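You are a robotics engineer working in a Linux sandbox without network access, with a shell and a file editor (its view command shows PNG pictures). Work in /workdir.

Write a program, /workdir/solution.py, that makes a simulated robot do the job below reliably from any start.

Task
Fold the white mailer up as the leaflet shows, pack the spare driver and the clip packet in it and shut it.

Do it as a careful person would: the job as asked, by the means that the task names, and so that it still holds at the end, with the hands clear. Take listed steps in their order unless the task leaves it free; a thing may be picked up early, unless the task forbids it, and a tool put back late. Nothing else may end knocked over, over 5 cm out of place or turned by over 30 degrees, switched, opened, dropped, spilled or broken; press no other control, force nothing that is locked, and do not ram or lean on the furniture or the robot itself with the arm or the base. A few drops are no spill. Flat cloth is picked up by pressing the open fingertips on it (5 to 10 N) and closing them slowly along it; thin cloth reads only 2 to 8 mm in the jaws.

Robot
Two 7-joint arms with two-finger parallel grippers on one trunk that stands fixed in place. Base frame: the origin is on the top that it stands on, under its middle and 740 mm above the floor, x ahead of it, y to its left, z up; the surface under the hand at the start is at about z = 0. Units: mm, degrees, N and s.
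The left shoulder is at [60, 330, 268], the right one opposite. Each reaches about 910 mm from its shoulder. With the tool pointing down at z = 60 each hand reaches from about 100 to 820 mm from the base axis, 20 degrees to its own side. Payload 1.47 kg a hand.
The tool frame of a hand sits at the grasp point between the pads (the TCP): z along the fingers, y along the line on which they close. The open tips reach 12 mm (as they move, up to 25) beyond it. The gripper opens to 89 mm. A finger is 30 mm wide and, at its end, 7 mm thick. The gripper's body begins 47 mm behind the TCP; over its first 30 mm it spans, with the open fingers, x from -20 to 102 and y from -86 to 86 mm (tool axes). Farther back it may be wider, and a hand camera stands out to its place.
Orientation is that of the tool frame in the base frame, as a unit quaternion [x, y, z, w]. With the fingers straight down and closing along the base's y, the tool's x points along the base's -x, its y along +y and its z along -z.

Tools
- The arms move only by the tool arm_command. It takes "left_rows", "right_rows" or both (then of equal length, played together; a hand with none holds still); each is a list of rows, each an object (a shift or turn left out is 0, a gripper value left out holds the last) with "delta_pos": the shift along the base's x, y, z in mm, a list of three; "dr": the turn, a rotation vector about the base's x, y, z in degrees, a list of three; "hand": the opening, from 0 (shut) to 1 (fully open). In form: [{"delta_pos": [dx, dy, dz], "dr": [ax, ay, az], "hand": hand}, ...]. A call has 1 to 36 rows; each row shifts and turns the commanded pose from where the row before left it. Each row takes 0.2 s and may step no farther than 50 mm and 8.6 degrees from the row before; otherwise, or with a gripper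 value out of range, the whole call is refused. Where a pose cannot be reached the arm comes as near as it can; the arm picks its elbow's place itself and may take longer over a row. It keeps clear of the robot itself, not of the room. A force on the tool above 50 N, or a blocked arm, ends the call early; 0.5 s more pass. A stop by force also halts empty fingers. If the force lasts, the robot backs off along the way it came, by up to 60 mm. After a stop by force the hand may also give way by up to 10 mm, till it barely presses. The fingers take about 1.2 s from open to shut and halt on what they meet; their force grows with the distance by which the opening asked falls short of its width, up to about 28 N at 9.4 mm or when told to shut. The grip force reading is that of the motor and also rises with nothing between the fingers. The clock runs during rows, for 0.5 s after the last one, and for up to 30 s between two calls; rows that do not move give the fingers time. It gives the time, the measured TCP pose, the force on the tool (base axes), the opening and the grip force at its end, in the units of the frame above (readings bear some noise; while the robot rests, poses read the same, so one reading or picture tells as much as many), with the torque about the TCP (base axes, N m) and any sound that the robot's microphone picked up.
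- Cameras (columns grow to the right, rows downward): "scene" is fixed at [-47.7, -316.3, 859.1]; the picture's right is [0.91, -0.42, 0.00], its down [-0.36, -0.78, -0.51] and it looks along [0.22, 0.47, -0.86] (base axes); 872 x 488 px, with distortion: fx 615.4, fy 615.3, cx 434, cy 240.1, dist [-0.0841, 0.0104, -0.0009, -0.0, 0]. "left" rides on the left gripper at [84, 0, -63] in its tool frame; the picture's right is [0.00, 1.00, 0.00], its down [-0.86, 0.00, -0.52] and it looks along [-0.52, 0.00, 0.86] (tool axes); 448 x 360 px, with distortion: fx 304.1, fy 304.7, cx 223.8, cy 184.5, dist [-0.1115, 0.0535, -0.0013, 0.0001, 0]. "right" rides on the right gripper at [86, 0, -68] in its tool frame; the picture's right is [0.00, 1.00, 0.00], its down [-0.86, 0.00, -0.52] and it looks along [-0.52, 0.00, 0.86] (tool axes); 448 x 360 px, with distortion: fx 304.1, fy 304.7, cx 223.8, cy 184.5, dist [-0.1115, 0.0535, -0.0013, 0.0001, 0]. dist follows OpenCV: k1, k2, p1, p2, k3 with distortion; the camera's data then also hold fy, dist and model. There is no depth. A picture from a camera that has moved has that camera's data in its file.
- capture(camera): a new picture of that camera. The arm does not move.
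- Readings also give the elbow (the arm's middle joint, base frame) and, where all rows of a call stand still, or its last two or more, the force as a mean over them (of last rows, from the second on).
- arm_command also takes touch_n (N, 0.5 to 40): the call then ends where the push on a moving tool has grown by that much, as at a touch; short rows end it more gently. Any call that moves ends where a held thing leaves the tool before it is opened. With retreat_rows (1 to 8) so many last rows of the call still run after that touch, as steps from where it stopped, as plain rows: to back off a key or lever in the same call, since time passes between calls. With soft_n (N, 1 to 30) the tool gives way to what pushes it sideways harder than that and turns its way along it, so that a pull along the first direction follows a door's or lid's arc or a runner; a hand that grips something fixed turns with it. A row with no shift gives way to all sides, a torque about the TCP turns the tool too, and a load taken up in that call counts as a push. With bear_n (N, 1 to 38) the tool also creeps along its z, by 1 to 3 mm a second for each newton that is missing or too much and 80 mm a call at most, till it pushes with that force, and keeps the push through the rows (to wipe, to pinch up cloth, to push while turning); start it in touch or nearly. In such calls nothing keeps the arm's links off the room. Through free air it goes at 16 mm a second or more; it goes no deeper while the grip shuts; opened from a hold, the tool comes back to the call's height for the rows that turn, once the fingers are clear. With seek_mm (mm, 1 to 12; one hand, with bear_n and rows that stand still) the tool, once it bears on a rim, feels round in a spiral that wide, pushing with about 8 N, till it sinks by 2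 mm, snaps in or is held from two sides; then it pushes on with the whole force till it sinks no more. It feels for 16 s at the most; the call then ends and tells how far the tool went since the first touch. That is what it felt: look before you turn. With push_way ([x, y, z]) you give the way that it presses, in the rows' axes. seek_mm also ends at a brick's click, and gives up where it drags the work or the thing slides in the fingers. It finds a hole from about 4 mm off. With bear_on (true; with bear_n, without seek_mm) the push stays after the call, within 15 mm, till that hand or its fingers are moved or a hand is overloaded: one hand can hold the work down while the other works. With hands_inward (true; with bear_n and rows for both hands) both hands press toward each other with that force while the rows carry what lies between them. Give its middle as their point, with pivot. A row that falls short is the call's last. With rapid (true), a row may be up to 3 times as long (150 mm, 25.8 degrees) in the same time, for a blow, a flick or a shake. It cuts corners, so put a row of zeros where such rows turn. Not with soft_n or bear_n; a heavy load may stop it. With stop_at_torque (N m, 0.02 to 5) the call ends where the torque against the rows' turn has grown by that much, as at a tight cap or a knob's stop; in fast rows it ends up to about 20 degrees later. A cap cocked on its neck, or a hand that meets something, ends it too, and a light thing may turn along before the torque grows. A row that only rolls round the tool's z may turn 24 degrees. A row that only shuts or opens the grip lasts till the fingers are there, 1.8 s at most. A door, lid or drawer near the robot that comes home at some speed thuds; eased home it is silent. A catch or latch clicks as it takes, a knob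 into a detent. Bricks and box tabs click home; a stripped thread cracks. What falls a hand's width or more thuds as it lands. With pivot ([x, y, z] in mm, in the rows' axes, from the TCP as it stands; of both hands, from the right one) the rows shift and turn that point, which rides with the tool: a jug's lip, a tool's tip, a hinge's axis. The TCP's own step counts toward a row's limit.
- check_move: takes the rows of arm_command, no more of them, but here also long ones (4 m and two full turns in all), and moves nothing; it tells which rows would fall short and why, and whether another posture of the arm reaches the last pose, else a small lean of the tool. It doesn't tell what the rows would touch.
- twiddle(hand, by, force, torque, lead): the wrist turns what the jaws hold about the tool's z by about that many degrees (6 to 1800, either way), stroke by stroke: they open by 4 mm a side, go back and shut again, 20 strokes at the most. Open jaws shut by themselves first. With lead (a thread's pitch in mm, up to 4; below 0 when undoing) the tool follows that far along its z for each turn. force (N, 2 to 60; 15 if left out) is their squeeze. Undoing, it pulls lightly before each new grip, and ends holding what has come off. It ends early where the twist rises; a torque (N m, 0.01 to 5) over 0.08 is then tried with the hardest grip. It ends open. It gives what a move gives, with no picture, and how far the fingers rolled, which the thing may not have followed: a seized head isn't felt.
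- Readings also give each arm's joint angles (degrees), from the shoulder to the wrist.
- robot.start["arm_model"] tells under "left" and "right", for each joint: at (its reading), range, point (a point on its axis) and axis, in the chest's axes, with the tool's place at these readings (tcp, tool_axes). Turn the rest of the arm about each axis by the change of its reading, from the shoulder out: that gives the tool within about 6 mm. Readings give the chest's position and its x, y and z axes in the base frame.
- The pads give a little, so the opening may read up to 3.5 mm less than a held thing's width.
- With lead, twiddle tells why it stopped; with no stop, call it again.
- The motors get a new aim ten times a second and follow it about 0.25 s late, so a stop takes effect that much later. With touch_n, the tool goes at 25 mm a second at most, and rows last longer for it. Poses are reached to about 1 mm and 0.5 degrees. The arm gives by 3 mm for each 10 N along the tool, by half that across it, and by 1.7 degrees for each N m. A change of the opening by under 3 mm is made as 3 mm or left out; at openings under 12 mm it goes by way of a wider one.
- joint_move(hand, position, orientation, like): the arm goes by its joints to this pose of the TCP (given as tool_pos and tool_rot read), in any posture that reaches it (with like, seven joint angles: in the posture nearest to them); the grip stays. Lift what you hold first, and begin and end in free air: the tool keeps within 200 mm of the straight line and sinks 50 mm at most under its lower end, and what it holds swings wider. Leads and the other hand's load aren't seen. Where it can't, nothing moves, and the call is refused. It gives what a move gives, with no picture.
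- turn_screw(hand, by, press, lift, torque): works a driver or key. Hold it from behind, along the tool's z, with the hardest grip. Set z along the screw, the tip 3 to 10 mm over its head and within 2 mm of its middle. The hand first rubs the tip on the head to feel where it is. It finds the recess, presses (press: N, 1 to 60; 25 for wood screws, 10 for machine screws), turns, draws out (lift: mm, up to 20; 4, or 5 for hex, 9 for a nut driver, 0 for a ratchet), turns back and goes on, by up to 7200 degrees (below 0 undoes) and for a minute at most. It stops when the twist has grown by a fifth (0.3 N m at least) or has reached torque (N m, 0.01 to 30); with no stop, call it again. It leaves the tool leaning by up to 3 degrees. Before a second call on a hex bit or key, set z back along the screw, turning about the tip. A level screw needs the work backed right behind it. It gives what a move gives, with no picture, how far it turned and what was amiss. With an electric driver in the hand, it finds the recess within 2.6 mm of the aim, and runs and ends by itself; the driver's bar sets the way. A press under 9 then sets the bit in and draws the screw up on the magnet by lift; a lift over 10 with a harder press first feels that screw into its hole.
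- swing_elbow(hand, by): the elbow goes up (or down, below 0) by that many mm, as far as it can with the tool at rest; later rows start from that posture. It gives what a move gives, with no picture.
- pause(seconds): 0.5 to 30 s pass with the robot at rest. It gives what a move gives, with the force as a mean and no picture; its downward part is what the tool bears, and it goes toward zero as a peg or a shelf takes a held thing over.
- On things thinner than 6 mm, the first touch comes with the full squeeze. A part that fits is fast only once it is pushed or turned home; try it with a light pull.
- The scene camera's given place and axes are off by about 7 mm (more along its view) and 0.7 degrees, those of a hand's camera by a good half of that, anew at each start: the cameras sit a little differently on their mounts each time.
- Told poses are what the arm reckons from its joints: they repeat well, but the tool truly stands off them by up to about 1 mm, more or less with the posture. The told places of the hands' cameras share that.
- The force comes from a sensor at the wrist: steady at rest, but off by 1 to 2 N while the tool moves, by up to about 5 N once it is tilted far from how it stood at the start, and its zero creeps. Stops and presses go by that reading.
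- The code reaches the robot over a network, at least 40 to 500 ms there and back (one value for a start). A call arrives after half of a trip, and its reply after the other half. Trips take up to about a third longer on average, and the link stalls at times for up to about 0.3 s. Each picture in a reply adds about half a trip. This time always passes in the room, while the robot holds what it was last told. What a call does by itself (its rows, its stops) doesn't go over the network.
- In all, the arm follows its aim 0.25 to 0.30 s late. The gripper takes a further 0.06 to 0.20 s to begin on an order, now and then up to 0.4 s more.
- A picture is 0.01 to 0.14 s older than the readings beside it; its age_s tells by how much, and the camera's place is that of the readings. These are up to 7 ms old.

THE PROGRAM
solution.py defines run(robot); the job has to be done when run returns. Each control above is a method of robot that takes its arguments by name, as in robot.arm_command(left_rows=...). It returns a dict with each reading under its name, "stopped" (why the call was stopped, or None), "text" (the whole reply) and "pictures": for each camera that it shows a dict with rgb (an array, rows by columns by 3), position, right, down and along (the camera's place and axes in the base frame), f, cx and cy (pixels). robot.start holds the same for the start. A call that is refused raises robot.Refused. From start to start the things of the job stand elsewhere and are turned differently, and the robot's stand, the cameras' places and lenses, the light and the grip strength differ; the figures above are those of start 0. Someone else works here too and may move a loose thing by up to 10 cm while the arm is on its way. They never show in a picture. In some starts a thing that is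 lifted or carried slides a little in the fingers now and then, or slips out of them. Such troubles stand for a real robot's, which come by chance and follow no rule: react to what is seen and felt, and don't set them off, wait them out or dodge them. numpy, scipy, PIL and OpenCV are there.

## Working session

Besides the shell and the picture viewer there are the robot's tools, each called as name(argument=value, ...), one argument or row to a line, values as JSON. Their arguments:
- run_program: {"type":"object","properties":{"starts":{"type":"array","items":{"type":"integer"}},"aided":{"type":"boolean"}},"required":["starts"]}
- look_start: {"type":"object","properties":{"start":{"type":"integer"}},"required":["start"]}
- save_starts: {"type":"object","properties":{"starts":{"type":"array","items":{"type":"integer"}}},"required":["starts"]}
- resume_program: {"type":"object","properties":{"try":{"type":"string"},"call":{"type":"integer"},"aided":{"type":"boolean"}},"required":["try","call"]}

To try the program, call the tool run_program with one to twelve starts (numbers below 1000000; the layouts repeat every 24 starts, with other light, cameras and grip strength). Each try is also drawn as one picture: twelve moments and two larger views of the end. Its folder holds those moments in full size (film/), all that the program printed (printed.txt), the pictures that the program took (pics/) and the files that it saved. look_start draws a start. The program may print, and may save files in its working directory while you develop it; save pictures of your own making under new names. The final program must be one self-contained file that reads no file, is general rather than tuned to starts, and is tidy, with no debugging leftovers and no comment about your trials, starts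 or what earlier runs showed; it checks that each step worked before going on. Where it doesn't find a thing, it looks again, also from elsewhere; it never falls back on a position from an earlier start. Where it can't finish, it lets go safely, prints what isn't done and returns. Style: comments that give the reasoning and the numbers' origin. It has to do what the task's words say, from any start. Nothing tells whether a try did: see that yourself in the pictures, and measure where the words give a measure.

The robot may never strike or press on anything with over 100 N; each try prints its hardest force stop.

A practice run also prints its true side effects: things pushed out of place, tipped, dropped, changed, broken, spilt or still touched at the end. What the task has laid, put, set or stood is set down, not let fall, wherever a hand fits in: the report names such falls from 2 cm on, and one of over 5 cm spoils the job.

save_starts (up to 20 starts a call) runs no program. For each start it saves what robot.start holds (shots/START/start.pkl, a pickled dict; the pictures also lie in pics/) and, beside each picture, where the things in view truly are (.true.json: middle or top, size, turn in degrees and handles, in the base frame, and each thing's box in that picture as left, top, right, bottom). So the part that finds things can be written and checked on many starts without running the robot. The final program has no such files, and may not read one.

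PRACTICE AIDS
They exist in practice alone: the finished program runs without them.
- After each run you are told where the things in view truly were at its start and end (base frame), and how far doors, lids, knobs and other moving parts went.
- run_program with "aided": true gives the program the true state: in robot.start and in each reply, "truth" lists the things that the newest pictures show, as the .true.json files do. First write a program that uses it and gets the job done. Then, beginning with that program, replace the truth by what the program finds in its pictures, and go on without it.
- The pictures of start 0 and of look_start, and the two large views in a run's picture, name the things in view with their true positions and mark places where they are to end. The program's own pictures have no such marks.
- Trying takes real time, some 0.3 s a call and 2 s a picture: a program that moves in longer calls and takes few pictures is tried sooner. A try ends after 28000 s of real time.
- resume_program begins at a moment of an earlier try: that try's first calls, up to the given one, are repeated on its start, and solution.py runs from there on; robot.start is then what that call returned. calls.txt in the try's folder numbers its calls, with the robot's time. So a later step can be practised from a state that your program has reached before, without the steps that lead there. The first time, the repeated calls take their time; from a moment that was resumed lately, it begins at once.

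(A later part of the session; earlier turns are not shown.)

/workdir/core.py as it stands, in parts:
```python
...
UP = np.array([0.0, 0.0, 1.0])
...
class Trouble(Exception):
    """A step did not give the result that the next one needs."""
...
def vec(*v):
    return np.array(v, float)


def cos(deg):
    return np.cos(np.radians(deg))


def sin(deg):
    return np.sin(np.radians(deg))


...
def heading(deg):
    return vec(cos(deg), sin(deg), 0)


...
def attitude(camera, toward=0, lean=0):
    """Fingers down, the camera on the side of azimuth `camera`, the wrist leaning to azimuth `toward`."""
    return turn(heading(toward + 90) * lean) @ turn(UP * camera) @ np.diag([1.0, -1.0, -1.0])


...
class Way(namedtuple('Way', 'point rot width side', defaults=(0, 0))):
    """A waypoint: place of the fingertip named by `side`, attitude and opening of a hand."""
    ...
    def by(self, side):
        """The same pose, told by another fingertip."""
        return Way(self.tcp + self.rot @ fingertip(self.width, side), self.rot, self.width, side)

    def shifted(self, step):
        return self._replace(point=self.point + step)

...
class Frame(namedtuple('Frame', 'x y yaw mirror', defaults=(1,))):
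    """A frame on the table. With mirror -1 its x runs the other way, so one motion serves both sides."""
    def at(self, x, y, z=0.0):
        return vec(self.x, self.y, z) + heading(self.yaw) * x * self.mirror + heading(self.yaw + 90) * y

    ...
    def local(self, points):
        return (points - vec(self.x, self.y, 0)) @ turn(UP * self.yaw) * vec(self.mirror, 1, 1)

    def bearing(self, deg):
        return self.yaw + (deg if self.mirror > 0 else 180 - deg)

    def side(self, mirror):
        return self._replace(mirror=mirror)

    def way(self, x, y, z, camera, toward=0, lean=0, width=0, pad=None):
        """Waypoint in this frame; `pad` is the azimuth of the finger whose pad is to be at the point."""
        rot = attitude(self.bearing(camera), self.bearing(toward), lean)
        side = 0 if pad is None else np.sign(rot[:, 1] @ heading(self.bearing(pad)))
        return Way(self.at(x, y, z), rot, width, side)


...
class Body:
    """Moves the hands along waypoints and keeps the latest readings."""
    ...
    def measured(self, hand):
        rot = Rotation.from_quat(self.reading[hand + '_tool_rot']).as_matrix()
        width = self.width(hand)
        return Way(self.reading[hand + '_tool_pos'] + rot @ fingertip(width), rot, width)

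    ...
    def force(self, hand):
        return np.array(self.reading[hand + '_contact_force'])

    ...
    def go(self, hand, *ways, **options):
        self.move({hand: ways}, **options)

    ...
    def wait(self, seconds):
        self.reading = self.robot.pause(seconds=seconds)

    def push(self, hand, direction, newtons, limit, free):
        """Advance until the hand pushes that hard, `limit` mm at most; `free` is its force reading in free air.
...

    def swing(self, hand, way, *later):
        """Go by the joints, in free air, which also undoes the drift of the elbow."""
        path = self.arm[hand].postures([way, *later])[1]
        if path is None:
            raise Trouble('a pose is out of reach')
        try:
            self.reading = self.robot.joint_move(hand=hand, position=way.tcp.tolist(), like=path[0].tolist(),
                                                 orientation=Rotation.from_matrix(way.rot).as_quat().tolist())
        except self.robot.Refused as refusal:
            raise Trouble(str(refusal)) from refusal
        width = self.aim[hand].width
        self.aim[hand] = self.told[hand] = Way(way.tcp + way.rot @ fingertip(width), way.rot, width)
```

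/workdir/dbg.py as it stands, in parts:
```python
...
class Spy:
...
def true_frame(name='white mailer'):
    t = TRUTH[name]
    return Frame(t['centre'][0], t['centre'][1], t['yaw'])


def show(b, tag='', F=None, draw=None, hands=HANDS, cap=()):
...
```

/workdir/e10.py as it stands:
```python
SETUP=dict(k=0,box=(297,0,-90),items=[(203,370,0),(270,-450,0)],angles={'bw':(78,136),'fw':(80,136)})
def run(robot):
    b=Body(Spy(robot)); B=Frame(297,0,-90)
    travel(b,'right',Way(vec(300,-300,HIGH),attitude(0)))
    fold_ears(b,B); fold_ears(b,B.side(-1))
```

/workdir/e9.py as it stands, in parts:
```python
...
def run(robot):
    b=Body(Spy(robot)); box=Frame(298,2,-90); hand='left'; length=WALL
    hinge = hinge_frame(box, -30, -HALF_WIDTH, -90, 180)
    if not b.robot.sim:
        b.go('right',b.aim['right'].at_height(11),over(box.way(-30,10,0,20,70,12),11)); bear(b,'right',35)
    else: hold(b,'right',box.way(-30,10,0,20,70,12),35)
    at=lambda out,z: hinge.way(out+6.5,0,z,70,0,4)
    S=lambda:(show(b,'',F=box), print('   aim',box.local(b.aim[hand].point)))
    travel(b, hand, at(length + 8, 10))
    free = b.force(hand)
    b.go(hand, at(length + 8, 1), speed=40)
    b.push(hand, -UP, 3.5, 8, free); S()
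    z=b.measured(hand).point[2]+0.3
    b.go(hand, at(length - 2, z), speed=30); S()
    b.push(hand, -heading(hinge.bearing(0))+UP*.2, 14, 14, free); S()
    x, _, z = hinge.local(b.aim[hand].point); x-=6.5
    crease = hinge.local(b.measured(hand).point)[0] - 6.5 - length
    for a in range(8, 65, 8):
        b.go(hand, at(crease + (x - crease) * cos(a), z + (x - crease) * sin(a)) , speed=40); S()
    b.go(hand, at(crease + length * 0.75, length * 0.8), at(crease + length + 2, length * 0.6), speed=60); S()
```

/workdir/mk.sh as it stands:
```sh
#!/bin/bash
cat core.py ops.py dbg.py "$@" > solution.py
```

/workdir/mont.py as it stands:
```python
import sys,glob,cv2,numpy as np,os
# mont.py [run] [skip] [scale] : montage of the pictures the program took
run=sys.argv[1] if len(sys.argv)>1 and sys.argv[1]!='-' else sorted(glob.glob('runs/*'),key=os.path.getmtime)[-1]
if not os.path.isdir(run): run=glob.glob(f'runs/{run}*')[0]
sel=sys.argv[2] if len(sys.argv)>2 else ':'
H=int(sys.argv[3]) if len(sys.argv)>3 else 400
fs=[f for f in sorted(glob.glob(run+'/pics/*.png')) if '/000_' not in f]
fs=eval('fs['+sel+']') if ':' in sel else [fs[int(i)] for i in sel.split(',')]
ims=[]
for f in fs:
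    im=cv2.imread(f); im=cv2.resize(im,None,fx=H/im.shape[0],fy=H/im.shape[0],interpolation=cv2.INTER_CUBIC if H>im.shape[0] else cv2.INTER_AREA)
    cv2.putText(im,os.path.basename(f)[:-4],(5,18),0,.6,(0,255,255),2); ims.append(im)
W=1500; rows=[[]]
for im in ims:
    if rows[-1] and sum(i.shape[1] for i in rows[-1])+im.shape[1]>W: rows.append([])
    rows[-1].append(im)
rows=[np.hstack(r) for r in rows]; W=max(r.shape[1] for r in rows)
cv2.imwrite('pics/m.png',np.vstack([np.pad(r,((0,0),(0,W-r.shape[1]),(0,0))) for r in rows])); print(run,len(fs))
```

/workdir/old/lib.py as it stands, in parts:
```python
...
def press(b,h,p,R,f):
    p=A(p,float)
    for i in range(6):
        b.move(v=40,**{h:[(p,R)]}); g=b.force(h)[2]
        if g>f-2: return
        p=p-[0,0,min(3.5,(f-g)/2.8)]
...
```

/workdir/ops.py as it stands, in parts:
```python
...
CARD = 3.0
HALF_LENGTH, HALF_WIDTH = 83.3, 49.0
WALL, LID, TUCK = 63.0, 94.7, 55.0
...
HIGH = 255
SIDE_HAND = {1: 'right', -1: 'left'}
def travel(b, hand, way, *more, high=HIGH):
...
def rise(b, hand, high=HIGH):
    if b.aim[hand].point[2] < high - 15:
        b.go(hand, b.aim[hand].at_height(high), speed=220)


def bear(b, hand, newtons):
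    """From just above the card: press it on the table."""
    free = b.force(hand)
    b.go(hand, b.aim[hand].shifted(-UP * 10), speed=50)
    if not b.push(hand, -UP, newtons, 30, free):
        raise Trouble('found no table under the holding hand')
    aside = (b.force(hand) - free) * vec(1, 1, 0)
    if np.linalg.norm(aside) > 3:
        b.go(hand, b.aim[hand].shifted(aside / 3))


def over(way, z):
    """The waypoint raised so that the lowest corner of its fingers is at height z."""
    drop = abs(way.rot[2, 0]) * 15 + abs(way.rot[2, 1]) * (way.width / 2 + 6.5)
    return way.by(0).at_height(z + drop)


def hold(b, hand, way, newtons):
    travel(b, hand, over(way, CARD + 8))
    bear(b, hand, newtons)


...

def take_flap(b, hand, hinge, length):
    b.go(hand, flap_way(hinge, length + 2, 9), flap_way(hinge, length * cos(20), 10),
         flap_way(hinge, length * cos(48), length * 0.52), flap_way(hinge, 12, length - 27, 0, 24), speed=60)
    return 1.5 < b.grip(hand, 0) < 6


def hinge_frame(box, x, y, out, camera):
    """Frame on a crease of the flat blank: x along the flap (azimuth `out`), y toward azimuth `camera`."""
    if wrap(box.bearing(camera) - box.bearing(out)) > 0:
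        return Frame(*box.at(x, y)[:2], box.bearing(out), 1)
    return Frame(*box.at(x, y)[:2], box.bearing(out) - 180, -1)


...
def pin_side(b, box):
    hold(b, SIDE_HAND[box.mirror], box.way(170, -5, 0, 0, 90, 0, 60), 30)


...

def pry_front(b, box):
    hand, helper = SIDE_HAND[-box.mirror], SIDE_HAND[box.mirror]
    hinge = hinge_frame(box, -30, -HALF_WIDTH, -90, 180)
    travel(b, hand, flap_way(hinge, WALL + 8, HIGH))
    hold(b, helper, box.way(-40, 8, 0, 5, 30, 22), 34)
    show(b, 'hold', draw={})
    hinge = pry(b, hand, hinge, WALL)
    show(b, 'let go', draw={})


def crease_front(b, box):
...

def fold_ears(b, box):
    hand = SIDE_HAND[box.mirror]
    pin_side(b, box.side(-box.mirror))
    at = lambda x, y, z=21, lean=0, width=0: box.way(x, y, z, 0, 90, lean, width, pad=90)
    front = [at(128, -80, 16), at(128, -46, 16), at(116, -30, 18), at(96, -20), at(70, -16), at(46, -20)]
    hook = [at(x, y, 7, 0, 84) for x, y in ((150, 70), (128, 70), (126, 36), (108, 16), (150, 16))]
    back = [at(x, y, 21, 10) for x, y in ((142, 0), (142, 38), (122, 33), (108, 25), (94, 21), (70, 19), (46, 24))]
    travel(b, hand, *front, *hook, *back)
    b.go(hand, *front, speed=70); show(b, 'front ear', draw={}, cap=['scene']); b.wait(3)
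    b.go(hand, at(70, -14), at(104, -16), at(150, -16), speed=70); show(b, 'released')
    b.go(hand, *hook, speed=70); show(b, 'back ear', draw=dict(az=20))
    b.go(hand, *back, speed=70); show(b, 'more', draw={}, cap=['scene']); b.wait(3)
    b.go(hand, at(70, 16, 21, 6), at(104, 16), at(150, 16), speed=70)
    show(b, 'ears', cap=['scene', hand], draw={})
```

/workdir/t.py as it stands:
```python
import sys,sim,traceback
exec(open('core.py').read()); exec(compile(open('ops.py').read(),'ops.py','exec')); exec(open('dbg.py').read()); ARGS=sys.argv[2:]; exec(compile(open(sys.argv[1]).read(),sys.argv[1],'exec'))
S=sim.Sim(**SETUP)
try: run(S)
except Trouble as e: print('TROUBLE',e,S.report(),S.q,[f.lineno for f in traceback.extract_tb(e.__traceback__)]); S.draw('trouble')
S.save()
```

```bash
cd /workdir && python3 - <<'E'
s=open('ops.py').read()
s=s.replace("""    hook = [at(x, y, 7, 0, 84) for x, y in ((150, 70), (128, 70), (126, 36), (108, 16), (150, 16))]
""","""    hook = [over(box.way(x, y, 0, 0, 0, lean, 84, pad=90), 6)
            for x, y, lean in ((155, 20, 20), (155, 84, 20), (129, 84, 20), (127, 38, 20), (108, 16, 5), (150, 16, 5))]
""")
open('ops.py','w').write(s)
E
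python3 t.py e10.py | grep -A1 'back ear\|ears'
cat > e8.py <<'E'
SETUP=dict(k=0,box=(297,0,-90),items=[(203,370,0),(270,-450,0)],angles={'bw':(80,136)})
def run(robot):
    b=Body(Spy(robot)); B=Frame(297,2,-90)
    pry_front(b,B)
    rise(b,'left'); pin_side(b,B); crease_front(b,true_frame()); show(b,'',cap=['scene']); rise(b,'left'); rise(b,'right')
    fold_ears(b,true_frame()); fold_ears(b,true_frame().side(-1)); rise(b,'left'); rise(b,'right'); show(b,'',cap=['scene'])
E
python3 t.py e8.py | grep -v '^   ' | tail -4; ./mk.sh e8.py; sed -n '60,63p' runs/024_start24/calls.txt
```

```text
back ear [#15 26s/3] box(297 0 -90) bw=79 fw=70 rbe=33 rfe=85 L(-170 -5 2)f(-0.1 -0.0 29.6)w60 R(150 -26 7)f(-0.0 0.0 -0.0)w84
       L.finger~liw:30 R.finger~rbe:3 R.pad~rbe:4
--
ears [#18 36s/5] box(297 0 -90) bw=62 fw=70 l=-2 rbe=86 rfe=85 rlw=-3 L(-170 -5 2)f(-0.1 0.0 29.6)w60 R(150 16 21)f(0.0 -0.0 -0.0)w0
       L.finger~liw:30 R.finger~rbe:2 R.rib~rbe:2
--
back ear [#33 64s/7] box(297 0 -90) bw=79 fw=71 lbe=33 lfe=85 l=-2 rbe=86 rfe=85 rlw=-3 L(-150 -26 7)f(0.0 0.0 -0.0)w84 R(170 -5 2)f(0.1 -0.0 29.6)w60
       L.finger~lbe:3 L.pad~lbe:3 R.finger~riw:30 !left leaflet=0
--
ears [#36 74s/9] box(297 0 -90) bw=62 fw=71 lbe=86 lfe=85 llw=-3 l=-2 rbe=86 rfe=85 rlw=-3 L(-150 16 21)f(-0.0 -0.0 -0.0)w0 R(170 -5 2)f(0.1 0.0 29.6)w60
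       L.finger~lbe:2 L.rib~lbe:2.0 R.finger~riw:30
back ear [#69 111s/16] box(298 0 -90) bw=79 fw=71 lbe=33 lfe=85 l=-2 rbe=86 rfe=85 rlw=-3 L(-150 -26 7)f(0.0 0.0 -0.0)w84 R(170 -5 2)f(0.1 -0.0 29.6)w60
more [#70 116s/17] box(298 0 -90) bw=61 fw=71 lbe=150 lfe=85 llw=-3 l=-2 rbe=86 rfe=85 rlw=-3 L(-46 24 21)f(-0.3 -0.9 0.5)w0 R(170 -5 2)f(0.2 -0.0 29.6)w60
ears [#72 122s/18] box(298 0 -90) bw=63 fw=71 lbe=86 lfe=85 llw=-3 l=-2 rbe=86 rfe=85 rlw=-3 L(-150 16 21)f(-0.0 -0.0 -0.0)w0 R(170 -5 2)f(0.2 0.0 29.6)w60
 [#74 125s/18] box(298 0 -90) bw=63 fw=71 lbe=86 lfe=85 llw=-3 l=-2 rbe=86 rfe=85 rlw=-3
60 124.9 s arm_command
61 126.1 s arm_command
62 127.3 s arm_command
63 129.0 s joint_move
```

```bash
cd /workdir && sed -i "s/(155, 84, 20), (129, 84, 20)/(155, 80, 20), (129, 80, 20)/" ops.py && ./mk.sh e8.py
```

```text
(no output)
```

resume_program(
  try="024_start24",
  call=61,
  aided=true,
)

```text
start 24: the program crashed; ended at 151 s after 20 calls; force stops 1, the hardest at 50 N; side effects: spares box is still touched; picture: runs/027_start24/film.png
truly, at the start (base frame, mm): white mailer middle [70.0, 152.0, 2.0], turned -85.0 degrees; spare driver middle [203.0, 370.0, 11.0], turned -82.0 degrees; clip packet middle [217.0, -117.0, 9.0], turned -59.0 degrees; leaflet middle [486.0, 128.0, 133.0], turned -81.0 degrees; white mailer tuck flap middle [304.0, 173.0, 2.0], turned to -0.0 degrees (shut 90.0, open 0.0); white mailer right lid wing middle [237.0, 72.0, 2.0], turned to 0.0 degrees (shut 90.0, open 0.0); white mailer lid middle [229.0, 167.0, 2.0], turned to -0.0 degrees (shut 90.0, open 0.0)
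truly, at the end (base frame, mm): white mailer middle [303.0, 4.0, 2.0], turned -91.0 degrees; spare driver middle [203.0, 370.0, 11.0], turned -82.0 degrees; white mailer inside top [307.0, 4.0, 3.0], turned -91.0 degrees; white mailer front wall middle [223.0, 5.0, 2.0], turned to 0.6 degrees (shut 90.0, open 0.0); white mailer back wall middle [364.0, 3.0, 31.0], turned to 67.9 degrees (shut 90.0, open 0.0); white mailer left front ear middle [225.0, 106.0, 2.0], turned to 0.0 degrees (shut 90.0, open 0.0); white mailer left back ear middle [365.0, 104.0, 29.0], turned to -1.4 degrees (shut 90.0, open 0.0); white mailer left outer wall middle [304.0, 119.0, 2.0], turned to 0.5 degrees (shut 90.0, open 0.0); white mailer lid middle [393.0, 3.0, 104.0], turned to 0.7 degrees (shut 90.0, open 0.0); white mailer left wall top middle [305.0, 153.0, 2.0], turned to 0.2 degrees (shut 90.0, open 0.0); white mailer left lid wing middle [394.0, 97.0, 104.0], turned to 0.1 degrees (shut 90.0, open 0.0); white mailer right front ear middle [223.0, -97.0, 2.0], turned to 0.6 degrees (shut 90.0, open 0.0); white mailer right back ear middle [362.0, -98.0, 29.0], turned to -1.4 degrees (shut 90.0, open 0.0); white mailer right outer wall middle [301.0, -111.0, 2.0], turned to 0.1 degrees (shut 90.0, open 0.0); white mailer left inner wall middle [305.0, 187.0, 3.0], turned to 0.1 degrees (shut 90.0, open 0.0); white mailer right lid wing middle [392.0, -92.0, 104.0], turned to 0.2 degrees (shut 90.0, open 0.0)
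truly, parts that move: white mailer tuck flap turns from 90 (shut) to 0 (open) degrees: -0 at the start, -32.1 to 32.5 on the way, 5.3 at the end; white mailer right lid wing turns from 90 (shut) to 0 (open) degrees: 0 at the start, 0 to 0.3 on the way, 0.2 at the end; white mailer lid turns from 90 (shut) to 0 (open) degrees: -0 at the start, -0 to 6.2 on the way, 0.7 at the end; white mailer right inner wall turns from 90 (shut) to 0 (open) degrees: 2.2 at the start, 0.1 to 2.2 on the way, 0.1 at the end; white mailer right wall top turns from 90 (shut) to 0 (open) degrees: 1.4 at the start, 0 to 1.4 on the way, -0 at the end; white mailer right outer wall turns from 90 (shut) to 0 (open) degrees: -3.4 at the start, -3.4 to 0.5 on the way, 0.1 at the end; white mailer right back ear turns from 90 (shut) to 0 (open) degrees: 0.4 at the start, -1.4 to 0.4 on the way, -1.4 at the end; white mailer left lid wing turns from 90 (shut) to 0 (open) degrees: 0.1 at the start, 0.1 to 0.1 on the way, 0.1 at the end
hold [#10 139s/94] box(298 3 -90) bw=68 tf=5? R(-39 7 7)f(3.4 -4.6 28.0)w0
edge [#16 147s/109] box(298 3 -90) bw=68 tf=5? L(-28 -96 2)f(-6.2 -10.8 18.2)w32 R(-39 7 7)f(1.5 -3.2 26.3)w0
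   ! stopped in row 1 (left hand): the held thing left the tool; the commanded pose is now the measured one
off [#18 149s/114] box(300 3 -91) bw=68 fw=2 tf=5? L(-27 -97 5)f(0.9 -3.3 -0.6)w30 R(-39 5 7)f(3.5 -2.9 29.6)w0
   ! stops so far: 1, the hardest at 50 N stopped in row 1 (right hand): the force on the tool passed its limit at 50 N (the readings are from after the stop); the commanded pose is now the measured one
Traceback (most recent call last):
  File "solution.py", line 549, in run
    pry_front(b,B)
    ~~~~~~~~~^^^^^
  File "solution.py", line 470, in pry_front
    hinge = pry(b, hand, hinge, WALL)
  File "solution.py", line 395, in pry
    if not b.push(hand, inward, 15, 10, free):
           ~~~~~~^^^^^^^^^^^^^^^^^^^^^^^^^^^^
  File "solution.py", line 315, in push
    self.go(hand, self.aim[hand].shifted(direction * step), speed=35)
    ~~~~~~~^^^^^^^^^^^^^^^^^^^^^^^^^^^^^^^^^^^^^^^^^^^^^^^^^^^^^^^^^^
  File "solution.py", line 289, in go
    self.move({hand: ways}, **options)
    ~~~~~~~~~^^^^^^^^^^^^^^^^^^^^^^^^^
  File "solution.py", line 247, in move
    self.play({h: p[1:] for h, p in poses.items()}, options)
    ~~~~~~~~~^^^^^^^^^^^^^^^^^^^^^^^^^^^^^^^^^^^^^^^^^^^^^^^
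  File "solution.py", line 273, in play
    raise Trouble(self.reading['stopped'] or 'a pose is out of reach')
<run_path>.Trouble: stopped in row 1 (right hand): the force on the tool passed its limit at 50 N (the readings are from after the stop); the commanded pose is now the measured one
```

```bash
cd /workdir && python3 - <<'E'
s=open('core.py').read()
s=s.replace('''    def swing(self, hand''','''    def press(self, hand, load, free, rounds=3):
        """In touch with something, bring the force that the hand exerts near the vector `load`.

        The arm yields slantwise to a push, so that a plain step in one direction builds up force across it too.
        """
        for _ in range(rounds):
            lack = load - (free - self.force(hand))
            if np.linalg.norm(lack) < 2:
                break
            self.go(hand, self.aim[hand].shifted(np.clip(lack / 3, -4, 4)))
        return free - self.force(hand)

    def swing(self, hand''')
open('core.py','w').write(s)
s=open('ops.py').read()
a=s.index("def bear"); z=s.index("def over")
s=s[:a]+s[z:]
a=s.index("def hold"); z=s.index("def take_flap")
s=s[:a]+'''def hold(b, hand, way, newtons, brace=0):
    travel(b, hand, over(way, CARD + 8))
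    free = b.force(hand)
    b.go(hand, b.aim[hand].shifted(-UP * 10), speed=50)
    if not b.push(hand, -UP, newtons * 0.8, 30, free):
        raise Trouble('found no table under the holding hand')
    b.press(hand, brace - UP * newtons, free)


def flap_way(hinge, out, z, lean=7, width=40):
    return hinge.way(out, 0, z, 90, 0, lean, width, pad=0)


def pry(b, hand, hinge, length):
    inward = -heading(hinge.bearing(0))
    travel(b, hand, flap_way(hinge, length + 8, 10))
    free = b.force(hand)
    b.go(hand, flap_way(hinge, length + 8, 1), speed=40)
    b.push(hand, -UP, 2.5, 8, free); show(b, 'table')
    pad = lambda: hinge.local(b.measured(hand).by(b.aim[hand].side).point)
    table = pad()[2]
    b.go(hand, flap_way(hinge, length + 8, table + 0.1), flap_way(hinge, length - 3, table + 0.1), speed=30); show(b, 'in')
    if not b.push(hand, inward, 6, 12, free):
        raise Trouble('edge not felt')
    show(b, 'edge')
    if b.press(hand, inward * 14 - UP, free) @ inward < 9:
        raise Trouble('flap slipped')
    show(b, f'loaded {table:.1f} {pad()} {hinge.local(b.aim[hand].point)}')
    x, y, z = hinge.local(b.aim[hand].point)
    crease = pad()[0] - 1.5 - length
    across = heading(hinge.bearing(90)) * y
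    b.go(hand, *[flap_way(hinge, crease + (x - crease) * cos(a), z + (x - crease) * sin(a)).shifted(across) for a in range(10, 55, 10)], speed=60)
    held = np.linalg.norm(b.force(hand) - free) > 4
    show(b, f'pried {crease:.1f}', draw={})
    b.go(hand, flap_way(hinge, crease + length * 0.8, length * 0.7), flap_way(hinge, crease + length + 4, length * 0.5), speed=60)
    if not held:
        raise Trouble('flap slipped')
    return Frame(*hinge.at(crease, 0)[:2], hinge.yaw, hinge.mirror)


'''+s[z:]
s=s.replace("box.way(-40, 8, 0, 5, 30, 22), 34)","box.way(-40, 8, 0, 5, 30, 22), 28, heading(box.bearing(-90)) * 6)")
open('ops.py','w').write(s)
E
python3 t.py e8.py | head -18; ./mk.sh e8.py
```

```text
hold [#10 10s/1] box(297 -0 -90) bw=67 R(-42 9 8)f(-0.2 4.6 27.2)w0
       R.body~bw:10 R.body~l:0.7 R.finger~b:27
table [#15 15s/2] box(297 -0 -90) bw=67 L(-32 -100 3)f(0.0 -0.0 4.3)w40 R(-42 8 8)f(-0.1 3.6 27.1)w0
       L.finger~t:6 R.body~bw:0.3 R.finger~b:27 !left sing=7 !left limit=4
in [#16 16s/3] box(297 -0 -90) bw=67 L(-32 -91 3)f(0.0 -5.7 0.4)w41 R(-42 8 8)f(-0.1 3.4 27.1)w0
       L.finger~t:4 L.pad~fw:6 R.body~bw:0.2 R.finger~b:27 !left sing=7 !arms=5 !left limit=5
edge [#16 16s/3] box(297 -0 -90) bw=67 L(-32 -91 3)f(0.0 -5.7 0.4)w41 R(-42 8 8)f(-0.1 3.4 27.1)w0
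       
loaded 0.6 [61.9  0.   1. ] [56.2  0.   0.4] [#18 17s/3] box(297 -0 -90) bw=67 L(-32 -90 3)f(-0.0 -12.7 1.0)w42 R(-42 8 8)f(-0.1 3.4 27.1)w0
       L.finger~t:1.3 L.pad~fw:13 R.body~bw:0.2 R.finger~b:27 !arms=2 !left sing=7 !left limit=4
pried -2.6 [#19 19s/3] box(298 0 -90) bw=63 fw=17 L(-32 -73 46)f(-0.0 -23.6 -4.8)w36 R(-42 10 9)f(-0.6 15.3 27.1)w0
       L.knuckle~R.body:25 L.pad~fw:14 R.body~bw:1.0 R.finger~b:40 !arms=-5 !left sing=10
let go [#20 20s/4] box(298 0 -90) bw=65 fw=17 L(-32 -95 34)f(-0.0 0.0 0.0)w40 R(-42 8 8)f(-0.2 5.6 27.2)w0
       L.knuckle~R.body:21 R.body~bw:0.3 R.finger~b:29 !arms=-1
pressed [#32 41s/9] box(300 -0 -91) bw=65 fw=138 lfe=-3 rfe=-3 L(-29 -26 30)f(0.1 -1.3 2.5)w0 R(168 -5 2)f(-0.0 0.7 29.1)w60
       L.body~R.knuckle:5 L.finger~fw:4 L.rib~fw:8 R.finger~b:27 R.finger~riw:23 R.finger~rwt:15 lfe~low:3 rfe~row:3 !arms=-5 !left sing=13
released [#33 43s/9] box(300 -0 -91) bw=65 fw=82 lfe=-3 rfe=-3 L(-30 -15 52)f(-0.0 0.0 0.0)w0 R(168 -5 2)f(-0.1 0.7 29.1)w60
       L.finger~fw:3 L.rib~fw:0.9 R.finger~riw:23 R.finger~rwt:15 lfe~low:1.1 rfe~row:1.1
```

```bash
cd /workdir && python3 - <<'E'
s=open('ops.py').read()
s=s.replace("for a in range(10, 55, 10)]","for a in range(9, 46, 9)]").replace("crease + length * 0.8, length * 0.7","crease + length * 0.86, length * 0.62").replace("length + 4, length * 0.5)","length + 4, length * 0.45)")
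a=s.index("def pry_front"); z=s.index("def fold_ears")
s=s[:a]+'''def park(b, hand):
    rise(b, hand)
    b.swing(hand, Way(b.arm[hand].shoulder * vec(0, 1, 0) + vec(320, 0, HIGH + 20), attitude(0), b.aim[hand].width))


def pry_front(b, box):
    hand, helper = SIDE_HAND[-box.mirror], SIDE_HAND[box.mirror]
    hinge = hinge_frame(box, 32, -HALF_WIDTH, -90, 180)
    park(b, hand)
    hold(b, helper, box.way(22, 12, 0, 5, 30, 24), 28, heading(box.bearing(-90)) * 6)
    show(b, 'hold', draw={})
    hinge = pry(b, hand, hinge, WALL)
    show(b, 'let go', draw={})
    at = lambda y, z: box.way(32, y, z, 180)
    b.go(hand, at(-128, 34), at(-128, 5), at(-121, 6), at(-113, 16), at(-101, 24), at(-80, 28), at(-115, 34), speed=60)
    show(b, 'raised')
    b.go(hand, box.way(-80, -100, 120, 180))


def crease_front(b, box):
    hand = SIDE_HAND[-box.mirror]
    at = lambda y, z: box.way(32, y, z, 180)
    b.go(hand, at(-128, 80), at(-128, 10), at(-118, 14), at(-100, 28), at(-60, 40), speed=90)
    sweep = [at(-HALF_WIDTH - 42 * cos(a) - 7, 3 + 42 * sin(a)) for a in range(90, 143, 13)]
    b.go(hand, *sweep, speed=60)
    b.wait(5)
    show(b, 'pressed', draw={})
    b.go(hand, *sweep[::-1], at(-85, 42), at(-85, 80), speed=60)
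    show(b, 'released')


'''+s[z:]
open('ops.py','w').write(s)
E
sed -i "s/    rise(b,'left'); pin_side/    pin_side/" e8.py
python3 t.py e8.py | head -22; ./mk.sh e8.py
```

```text
hold [#7 8s/1] box(297 -0 -90) bw=61 R(20 14 9)f(-0.2 5.5 26.7)w0
       R.body~bw:16 R.body~l:1.7 R.finger~b:27
TROUBLE a pose is out of reach R.body~bw:0.3 R.finger~b:26 {'left': array([  0. , -44.2,   0. , 143.8,   0. ,  80.4,   0. ]), 'right': array([ 46. ,  10.8,  -2.4, 145. ,  54.6,  29.6,  79.1])} [4, 4, 139, 49, 19, 334]
```

```bash
cd /workdir && sed -i "s/hinge_frame(box, 32, -HALF_WIDTH, -90, 180)/hinge_frame(box, 32, -HALF_WIDTH, -90, 0)/; s/box.way(32, y, z, 180)/box.way(32, y, z, 0)/; s/box.way(-80, -100, 120, 180)/box.way(-60, -120, 100, 0)/; s/box.way(22, 12, 0, 5, 30, 24)/box.way(22, 6, 0, 5, 25, 24)/" ops.py
python3 - <<'E'
s=open('/workdir/ops.py').read()
a=s.index("def crease_front"); s=s[:a]+s[a:].replace("box.way(32, y, z, 0)","box.way(-30, y, z, 0)",1)
open('/workdir/ops.py','w').write(s)
E
python3 t.py e8.py | head -22; ./mk.sh e8.py
```

```text
hold [#8 8s/1] box(297 -0 -90) bw=70 R(20 5 9)f(-0.0 5.1 27.9)w0
       R.body~bw:8 R.body~l:0.5 R.finger~b:28
table [#14 14s/2] box(297 -0 -90) bw=71 L(30 -100 3)f(-0.0 -0.0 4.3)w40 R(20 5 9)f(-0.0 3.7 27.8)w0
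       L.finger~t:6 R.body~bw:0.1 R.finger~b:28 !arms=-14
in [#15 15s/2] box(297 -0 -90) bw=71 L(30 -91 3)f(-0.0 -5.5 0.4)w41 R(20 5 9)f(-0.1 3.6 27.8)w0
       L.finger~t:4 L.pad~fw:6 R.finger~b:28 !arms=4
edge [#15 15s/2] box(297 -0 -90) bw=71 L(30 -91 3)f(-0.0 -5.5 0.4)w41 R(20 5 9)f(-0.1 3.6 27.8)w0
       
loaded 0.6 [61.8  0.   1. ] [56.  -0.   0.4] [#17 17s/2] box(297 -0 -90) bw=71 L(30 -90 3)f(0.0 -12.7 1.0)w42 R(20 5 9)f(-0.1 3.5 27.8)w0
       L.finger~t:1.6 L.pad~fw:13 R.finger~b:28 !arms=1
   ! stopped in row 5: force
TROUBLE stopped in row 5: force L.knuckle~R.body:58 L.pad~fw:13 R.body~bw:0.3 R.body~l:0.3 R.finger~b:28 !arms=-1 {'left': array([ 67.6,   1.7,  -0.4, 146. , -12.8,  30.2, -11.9]), 'right': array([ 48.8,   9.5,  -3.1, 147.3,  59.8,  26.7,  75.7])} [4, 4, 139, 65, 289, 247, 273]
```

```bash
cd /workdir && python3 - <<'E'
s=open('/workdir/ops.py').read()
a=s.index("def pry("); z=s.index("def take_flap")
s=s[:a]+'''def edge_way(hinge, out, z):
    return hinge.way(out + 6.5, 0, z, 90, 180, 1.5)


'''+s[a:z].replace("flap_way","edge_way").replace("b.measured(hand).by(b.aim[hand].side).point)","b.measured(hand).point) - vec(6.5, 0, 0)").replace("x, y, z = hinge.local(b.aim[hand].point)","x, y, z = hinge.local(b.aim[hand].point) - vec(6.5, 0, 0)").replace("pad()[0] - 1.5 - length","pad()[0] - length")+s[z:]
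s=s.replace("hinge_frame(box, 32, -HALF_WIDTH, -90, 0)","hinge_frame(box, -32, -HALF_WIDTH, -90, 180)").replace("box.way(22, 6, 0, 5, 25, 24)","box.way(-30, 6, 0, 5, 30, 16)").replace("box.way(32, y, z, 0)","box.way(-32, y, z, 180)").replace("box.way(-30, y, z, 0)","box.way(-32, y, z, 180)").replace("box.way(-60, -120, 100, 0)","box.way(-50, -125, 60, 180)").replace("at(-101, 24), at(-80, 28), at(-115, 34)","at(-101, 24), at(-115, 34)").replace("for a in range(9, 46, 9)]","for a in range(10, 61, 10)]").replace("crease + length * 0.86, length * 0.62","crease + length * 0.75, length * 0.8").replace("length + 4, length * 0.45)","length + 8, length * 0.6)")
a=s.index("    at = lambda y, z: box.way(-32, y, z, 180)"); z=s.index("def crease_front"); s=s[:a]+"\n\n"+s[z:]
open('/workdir/ops.py','w').write(s)
E
python3 t.py e8.py | head -20; ./mk.sh e8.py
```

```text
hold [#7 8s/1] box(297 -0 -90) bw=73 R(-32 6 7)f(-0.1 4.3 27.1)w0
       R.body~l:0.5 R.finger~b:27
table [#13 14s/2] box(297 -0 -90) bw=73 L(-34 -126 0)f(-0.0 0.0 2.9)w0 R(-32 5 7)f(-0.1 3.3 27.1)w0
       L.finger~t:4 R.body~l:0.1 R.finger~b:27
in [#14 15s/2] box(297 -0 -90) bw=73 L(-34 -118 0)f(-0.0 -5.8 0.2)w0 R(-32 5 7)f(-0.1 3.2 27.1)w0
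       L.finger~fw:6 L.finger~t:4 R.finger~b:27
edge [#14 15s/2] box(297 -0 -90) bw=73 L(-34 -118 0)f(-0.0 -5.8 0.2)w0 R(-32 5 7)f(-0.1 3.2 27.1)w0
       
loaded 0.0 [60.9  0.   0.1] [62.7  0.  -0.2] [#16 17s/3] box(297 0 -90) bw=73 L(-34 -116 0)f(-0.0 -12.7 0.9)w0 R(-32 5 7)f(-0.1 3.2 27.1)w0
       L.finger~fw:13 L.finger~t:0.7 R.finger~b:27
pried -2.1 [#17 18s/3] box(297 0 -90) bw=73 fw=60 L(-34 -86 55)f(-0.1 -10.2 13.0)w0 R(-32 5 7)f(-0.1 3.2 27.0)w0
       L.finger~fw:17 R.body~l:0.1 R.finger~b:28 !arms=6
let go [#18 20s/3] box(297 0 -90) bw=73 fw=29 L(-34 -124 38)f(-0.0 0.0 -0.0)w0 R(-32 5 7)f(-0.1 3.1 27.0)w0
       L.finger~fw:15 R.finger~b:27
pressed [#28 37s/6] box(298 -0 -90) bw=73 fw=139 lfe=-4 rfe=-4 L(-32 -24 30)f(0.1 -1.5 2.2)w0 R(168 -6 2)f(-0.1 0.4 29.1)w60
       L.finger~fw:4 L.rib~fw:7 R.finger~b:14 R.finger~riw:23 R.finger~rwt:15 lfe~low:3 rfe~row:3
released [#29 40s/6] box(298 -0 -90) bw=73 fw=83 lfe=-3 rfe=-3 L(-32 -86 80)f(-0.0 0.0 -0.0)w0 R(168 -6 2)f(-0.1 0.4 29.2)w60
       L.finger~fw:3 L.rib~fw:0.8 R.finger~riw:23 R.finger~rwt:15 lfe~low:1.2 rfe~row:1.2
 [#29 40s/6] box(298 -0 -90) bw=73 fw=83 lfe=-3 rfe=-3 L(-32 -86 80)f(-0.0 0.0 -0.0)w0 R(168 -6 2)f(-0.1 0.4 29.2)w60
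       
```

resume_program(
  try="024_start24",
  call=61,
  aided=true,
)

```text
start 24: the program crashed; ended at 245 s after 74 calls; force stops 1, the hardest at 50 N; side effects: spares box right inner is still touched; spares box left front ear is still touched; picture: runs/028_start24/film.png
truly, at the start (base frame, mm): white mailer middle [70.0, 152.0, 2.0], turned -85.0 degrees; spare driver middle [203.0, 370.0, 11.0], turned -82.0 degrees; clip packet middle [217.0, -117.0, 9.0], turned -59.0 degrees; leaflet middle [486.0, 128.0, 133.0], turned -81.0 degrees; white mailer tuck flap middle [304.0, 173.0, 2.0], turned to -0.0 degrees (shut 90.0, open 0.0); white mailer right lid wing middle [237.0, 72.0, 2.0], turned to 0.0 degrees (shut 90.0, open 0.0); white mailer lid middle [229.0, 167.0, 2.0], turned to -0.0 degrees (shut 90.0, open 0.0)
truly, at the end (base frame, mm): white mailer middle [304.0, 0.0, 2.0], turned -94.0 degrees; spare driver middle [203.0, 370.0, 11.0], turned -82.0 degrees; white mailer inside top [308.0, 0.0, 3.0], turned -94.0 degrees; white mailer right inner wall middle [293.0, -184.0, 2.0], turned to 0.4 degrees (shut 90.0, open 0.0); white mailer right wall top middle [295.0, -150.0, 2.0], turned to 0.2 degrees (shut 90.0, open 0.0); white mailer left front ear middle [249.0, 105.0, 29.0], turned to 0.5 degrees (shut 90.0, open 0.0); white mailer right outer wall middle [297.0, -115.0, 2.0], turned to -0.9 degrees (shut 90.0, open 0.0); white mailer right front ear middle [256.0, -79.0, 38.0], turned to 83.5 degrees (shut 90.0, open 0.0); white mailer left outer wall middle [312.0, 115.0, 2.0], turned to 0.9 degrees (shut 90.0, open 0.0); white mailer left wall top middle [314.0, 149.0, 2.0], turned to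 -0.9 degrees (shut 90.0, open 0.0); white mailer right back ear middle [343.0, -84.0, 39.0], turned to 86.5 degrees (shut 90.0, open 0.0); white mailer left inner wall middle [316.0, 183.0, 3.0], turned to 0.8 degrees (shut 90.0, open 0.0); white mailer front wall middle [242.0, 4.0, 30.0], turned to 64.3 degrees (shut 90.0, open 0.0); white mailer right lid wing middle [397.0, -101.0, 100.0], turned to -1.3 degrees (shut 90.0, open 0.0); white mailer left back ear middle [374.0, 97.0, 28.0], turned to -1.3 degrees (shut 90.0, open 0.0); white mailer back wall middle [368.0, -4.0, 30.0], turned to 63.1 degrees (shut 90.0, open 0.0)
truly, parts that move: white mailer tuck flap turns from 90 (shut) to 0 (open) degrees: -0 at the start, -0 to 5.3 on the way, 4.8 at the end; white mailer right lid wing turns from 90 (shut) to 0 (open) degrees: 0 at the start, -1.3 to 0.2 on the way, -1.3 at the end; white mailer lid turns from 90 (shut) to 0 (open) degrees: -0 at the start, -0 to 1.4 on the way, 0.1 at the end; white mailer right inner wall turns from 90 (shut) to 0 (open) degrees: 0.2 at the start, 0.1 to 0.8 on the way, 0.4 at the end; white mailer right wall top turns from 90 (shut) to 0 (open) degrees: 0 at the start, -0.7 to 0.3 on the way, 0.2 at the end; white mailer right outer wall turns from 90 (shut) to 0 (open) degrees: -0.3 at the start, -1 to 0.4 on the way, -0.9 at the end; white mailer right back ear turns from 90 (shut) to 0 (open) degrees: -1.4 at the start, -1.4 to 151.9 on the way, 86.5 at the end; white mailer right front ear turns from 90 (shut) to 0 (open) degrees: 0.6 at the start, 0.5 to 147 on the way, 83.5 at the end
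0 R(170 -2 2)f(0.8 -1.5 25.8)w64
 [#34 181s/87] box(304 1 -93) bw=70 fw=74 tf=5? L(-28 -98 81)f(0.1 0.2 -0.4)w0 R(170 -2 2)f(0.8 -1.5 25.8)w64
   ! stopped in row 2 (right hand): the held thing left the tool; the commanded pose is now the measured one
front ear [#50 202s/118] box(303 0 -94) bw=70 fw=67 rfe=147 tf=5? L(-170 -5 2)f(0.9 -3.3 26.8)w64 R(46 -20 22)f(0.3 0.6 0.1)w0
released [#53 208s/130] box(303 0 -94) bw=70? fw=65 rfe=84 tf=5? L(-170 -5 2)f(0.7 -3.4 26.9)w64 R(150 -16 22)f(-0.2 -0.1 0.1)w0
back ear [#54 215s/139] box(303 0 -94) bw=70? fw=65 rbe=29 rfe=84 tf=5? L(-170 -5 2)f(0.6 -3.2 26.8)w64 R(151 -26 8)f(-0.4 -0.1 -0.2)w84
more [#55 220s/149] box(304 0 -93) bw=63 fw=65 rbe=152 rfe=84 tf=5? L(-170 -3 2)f(0.8 -3.1 26.5)w64 R(47 22 22)f(0.3 -0.6 -0.1)w0
ears [#58 226s/158] box(304 0 -93) bw=63 fw=65? rbe=87 rfe=84 tf=5? L(-170 -3 2)f(0.6 -3.0 26.6)w64 R(151 12 21)f(-0.1 -0.1 0.0)w0
   ! stopped in row 2 (left hand): the held thing left the tool; the commanded pose is now the measured one
   ! stops so far: 1, the hardest at 50 N stopped in row 6 (left hand): the force on the tool passed its limit at 50 N (the readings are from after the stop); the commanded pose is now the measured one
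Traceback (most recent call last):
  File "solution.py", line 562, in run
    fold_ears(b,true_frame()); fold_ears(b,true_frame().side(-1)); rise(b,'left'); rise(b,'right'); show(b,'',cap=['scene'])
                               ~~~~~~~~~^^^^^^^^^^^^^^^^^^^^^^^^^
  File "solution.py", line 508, in fold_ears
    travel(b, hand, *front, *hook, *back)
    ~~~~~~^^^^^^^^^^^^^^^^^^^^^^^^^^^^^^^
  File "solution.py", line 361, in travel
    b.go(hand, way, speed=200)
    ~~~~^^^^^^^^^^^^^^^^^^^^^^
  File "solution.py", line 289, in go
    self.move({hand: ways}, **options)
    ~~~~~~~~~^^^^^^^^^^^^^^^^^^^^^^^^^
  File "solution.py", line 247, in move
    self.play({h: p[1:] for h, p in poses.items()}, options)
    ~~~~~~~~~^^^^^^^^^^^^^^^^^^^^^^^^^^^^^^^^^^^^^^^^^^^^^^^
  File "solution.py", line 273, in play
    raise Trouble(self.reading['stopped'] or 'a pose is out of reach')
<run_path>.Trouble: stopped in row 6 (left hand): the force on the tool passed its limit at 50 N (the readings are from after the stop); the commanded pose is now the measured one
```

```bash
cd /workdir && head -14 runs/028_start24/printed.txt | cut -c1-200; python3 mont.py 028 : 300
```

```text
hold [#10 141s/21] box(296 4 -91) bw=70 tf=5? R(-28 8 6)f(1.0 3.8 24.3)w0
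table [#16 151s/38] box(296 4 -91) bw=70 tf=5? L(-27 -126 0)f(0.5 1.6 2.3)w0 R(-28 7 6)f(0.9 3.4 24.4)w0
in [#17 152s/40] box(296 4 -91) bw=70 tf=5? L(-29 -118 0)f(0.7 -7.9 1.9)w0 R(-28 7 6)f(0.9 3.5 24.5)w0
edge [#17 152s/40] box(296 4 -91) bw=70 tf=5? L(-29 -118 0)f(0.7 -7.9 1.9)w0 R(-28 7 6)f(0.9 3.5 24.5)w0
loaded 0.3 [62.8  0.7  0.3] [63.8 -0.4  1.4] [#19 154s/42] box(296 4 -91) bw=70 tf=5? L(-29 -118 0)f(0.7 -12.8 1.2)w0 R(-28 7 6)f(0.8 3.7 24.4)w0
pried -0.2 [#20 155s/44] box(296 4 -91) bw=70 fw=60 tf=5? L(-30 -87 53)f(-4.0 -9.3 9.1)w0 R(-28 8 6)f(0.9 4.1 24.1)w0
let go [#21 157s/47] box(296 4 -91) bw=70 fw=26 tf=5? L(-28 -126 38)f(-0.1 0.2 -0.3)w0 R(-28 8 6)f(0.9 4.0 24.1)w0
pressed [#33 178s/80] box(304 1 -93) bw=70 fw=128 tf=5? L(-31 -36 29)f(0.9 -1.3 2.1)w0 R(170 -2 2)f(0.7 -1.8 26.0)w64
released [#34 181s/87] box(304 1 -93) bw=70 fw=74 tf=5? L(-28 -98 81)f(0.1 0.2 -0.4)w0 R(170 -2 2)f(0.8 -1.5 25.8)w64
 [#34 181s/87] box(304 1 -93) bw=70 fw=74 tf=5? L(-28 -98 81)f(0.1 0.2 -0.4)w0 R(170 -2 2)f(0.8 -1.5 25.8)w64
   ! stopped in row 2 (right hand): the held thing left the tool; the commanded pose is now the measured one
front ear [#50 202s/118] box(303 0 -94) bw=70 fw=67 rfe=147 tf=5? L(-170 -5 2)f(0.9 -3.3 26.8)w64 R(46 -20 22)f(0.3 0.6 0.1)w0
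released [#53 208s/130] box(303 0 -94) bw=70? fw=65 rfe=84 tf=5? L(-170 -5 2)f(0.7 -3.4 26.9)w64 R(150 -16 22)f(-0.2 -0.1 0.1)w0
back ear [#54 215s/139] box(303 0 -94) bw=70? fw=65 rbe=29 rfe=84 tf=5? L(-170 -5 2)f(0.6 -3.2 26.8)w64 R(151 -26 8)f(-0.4 -0.1 -0.2)w84
runs/028_start24 5
```

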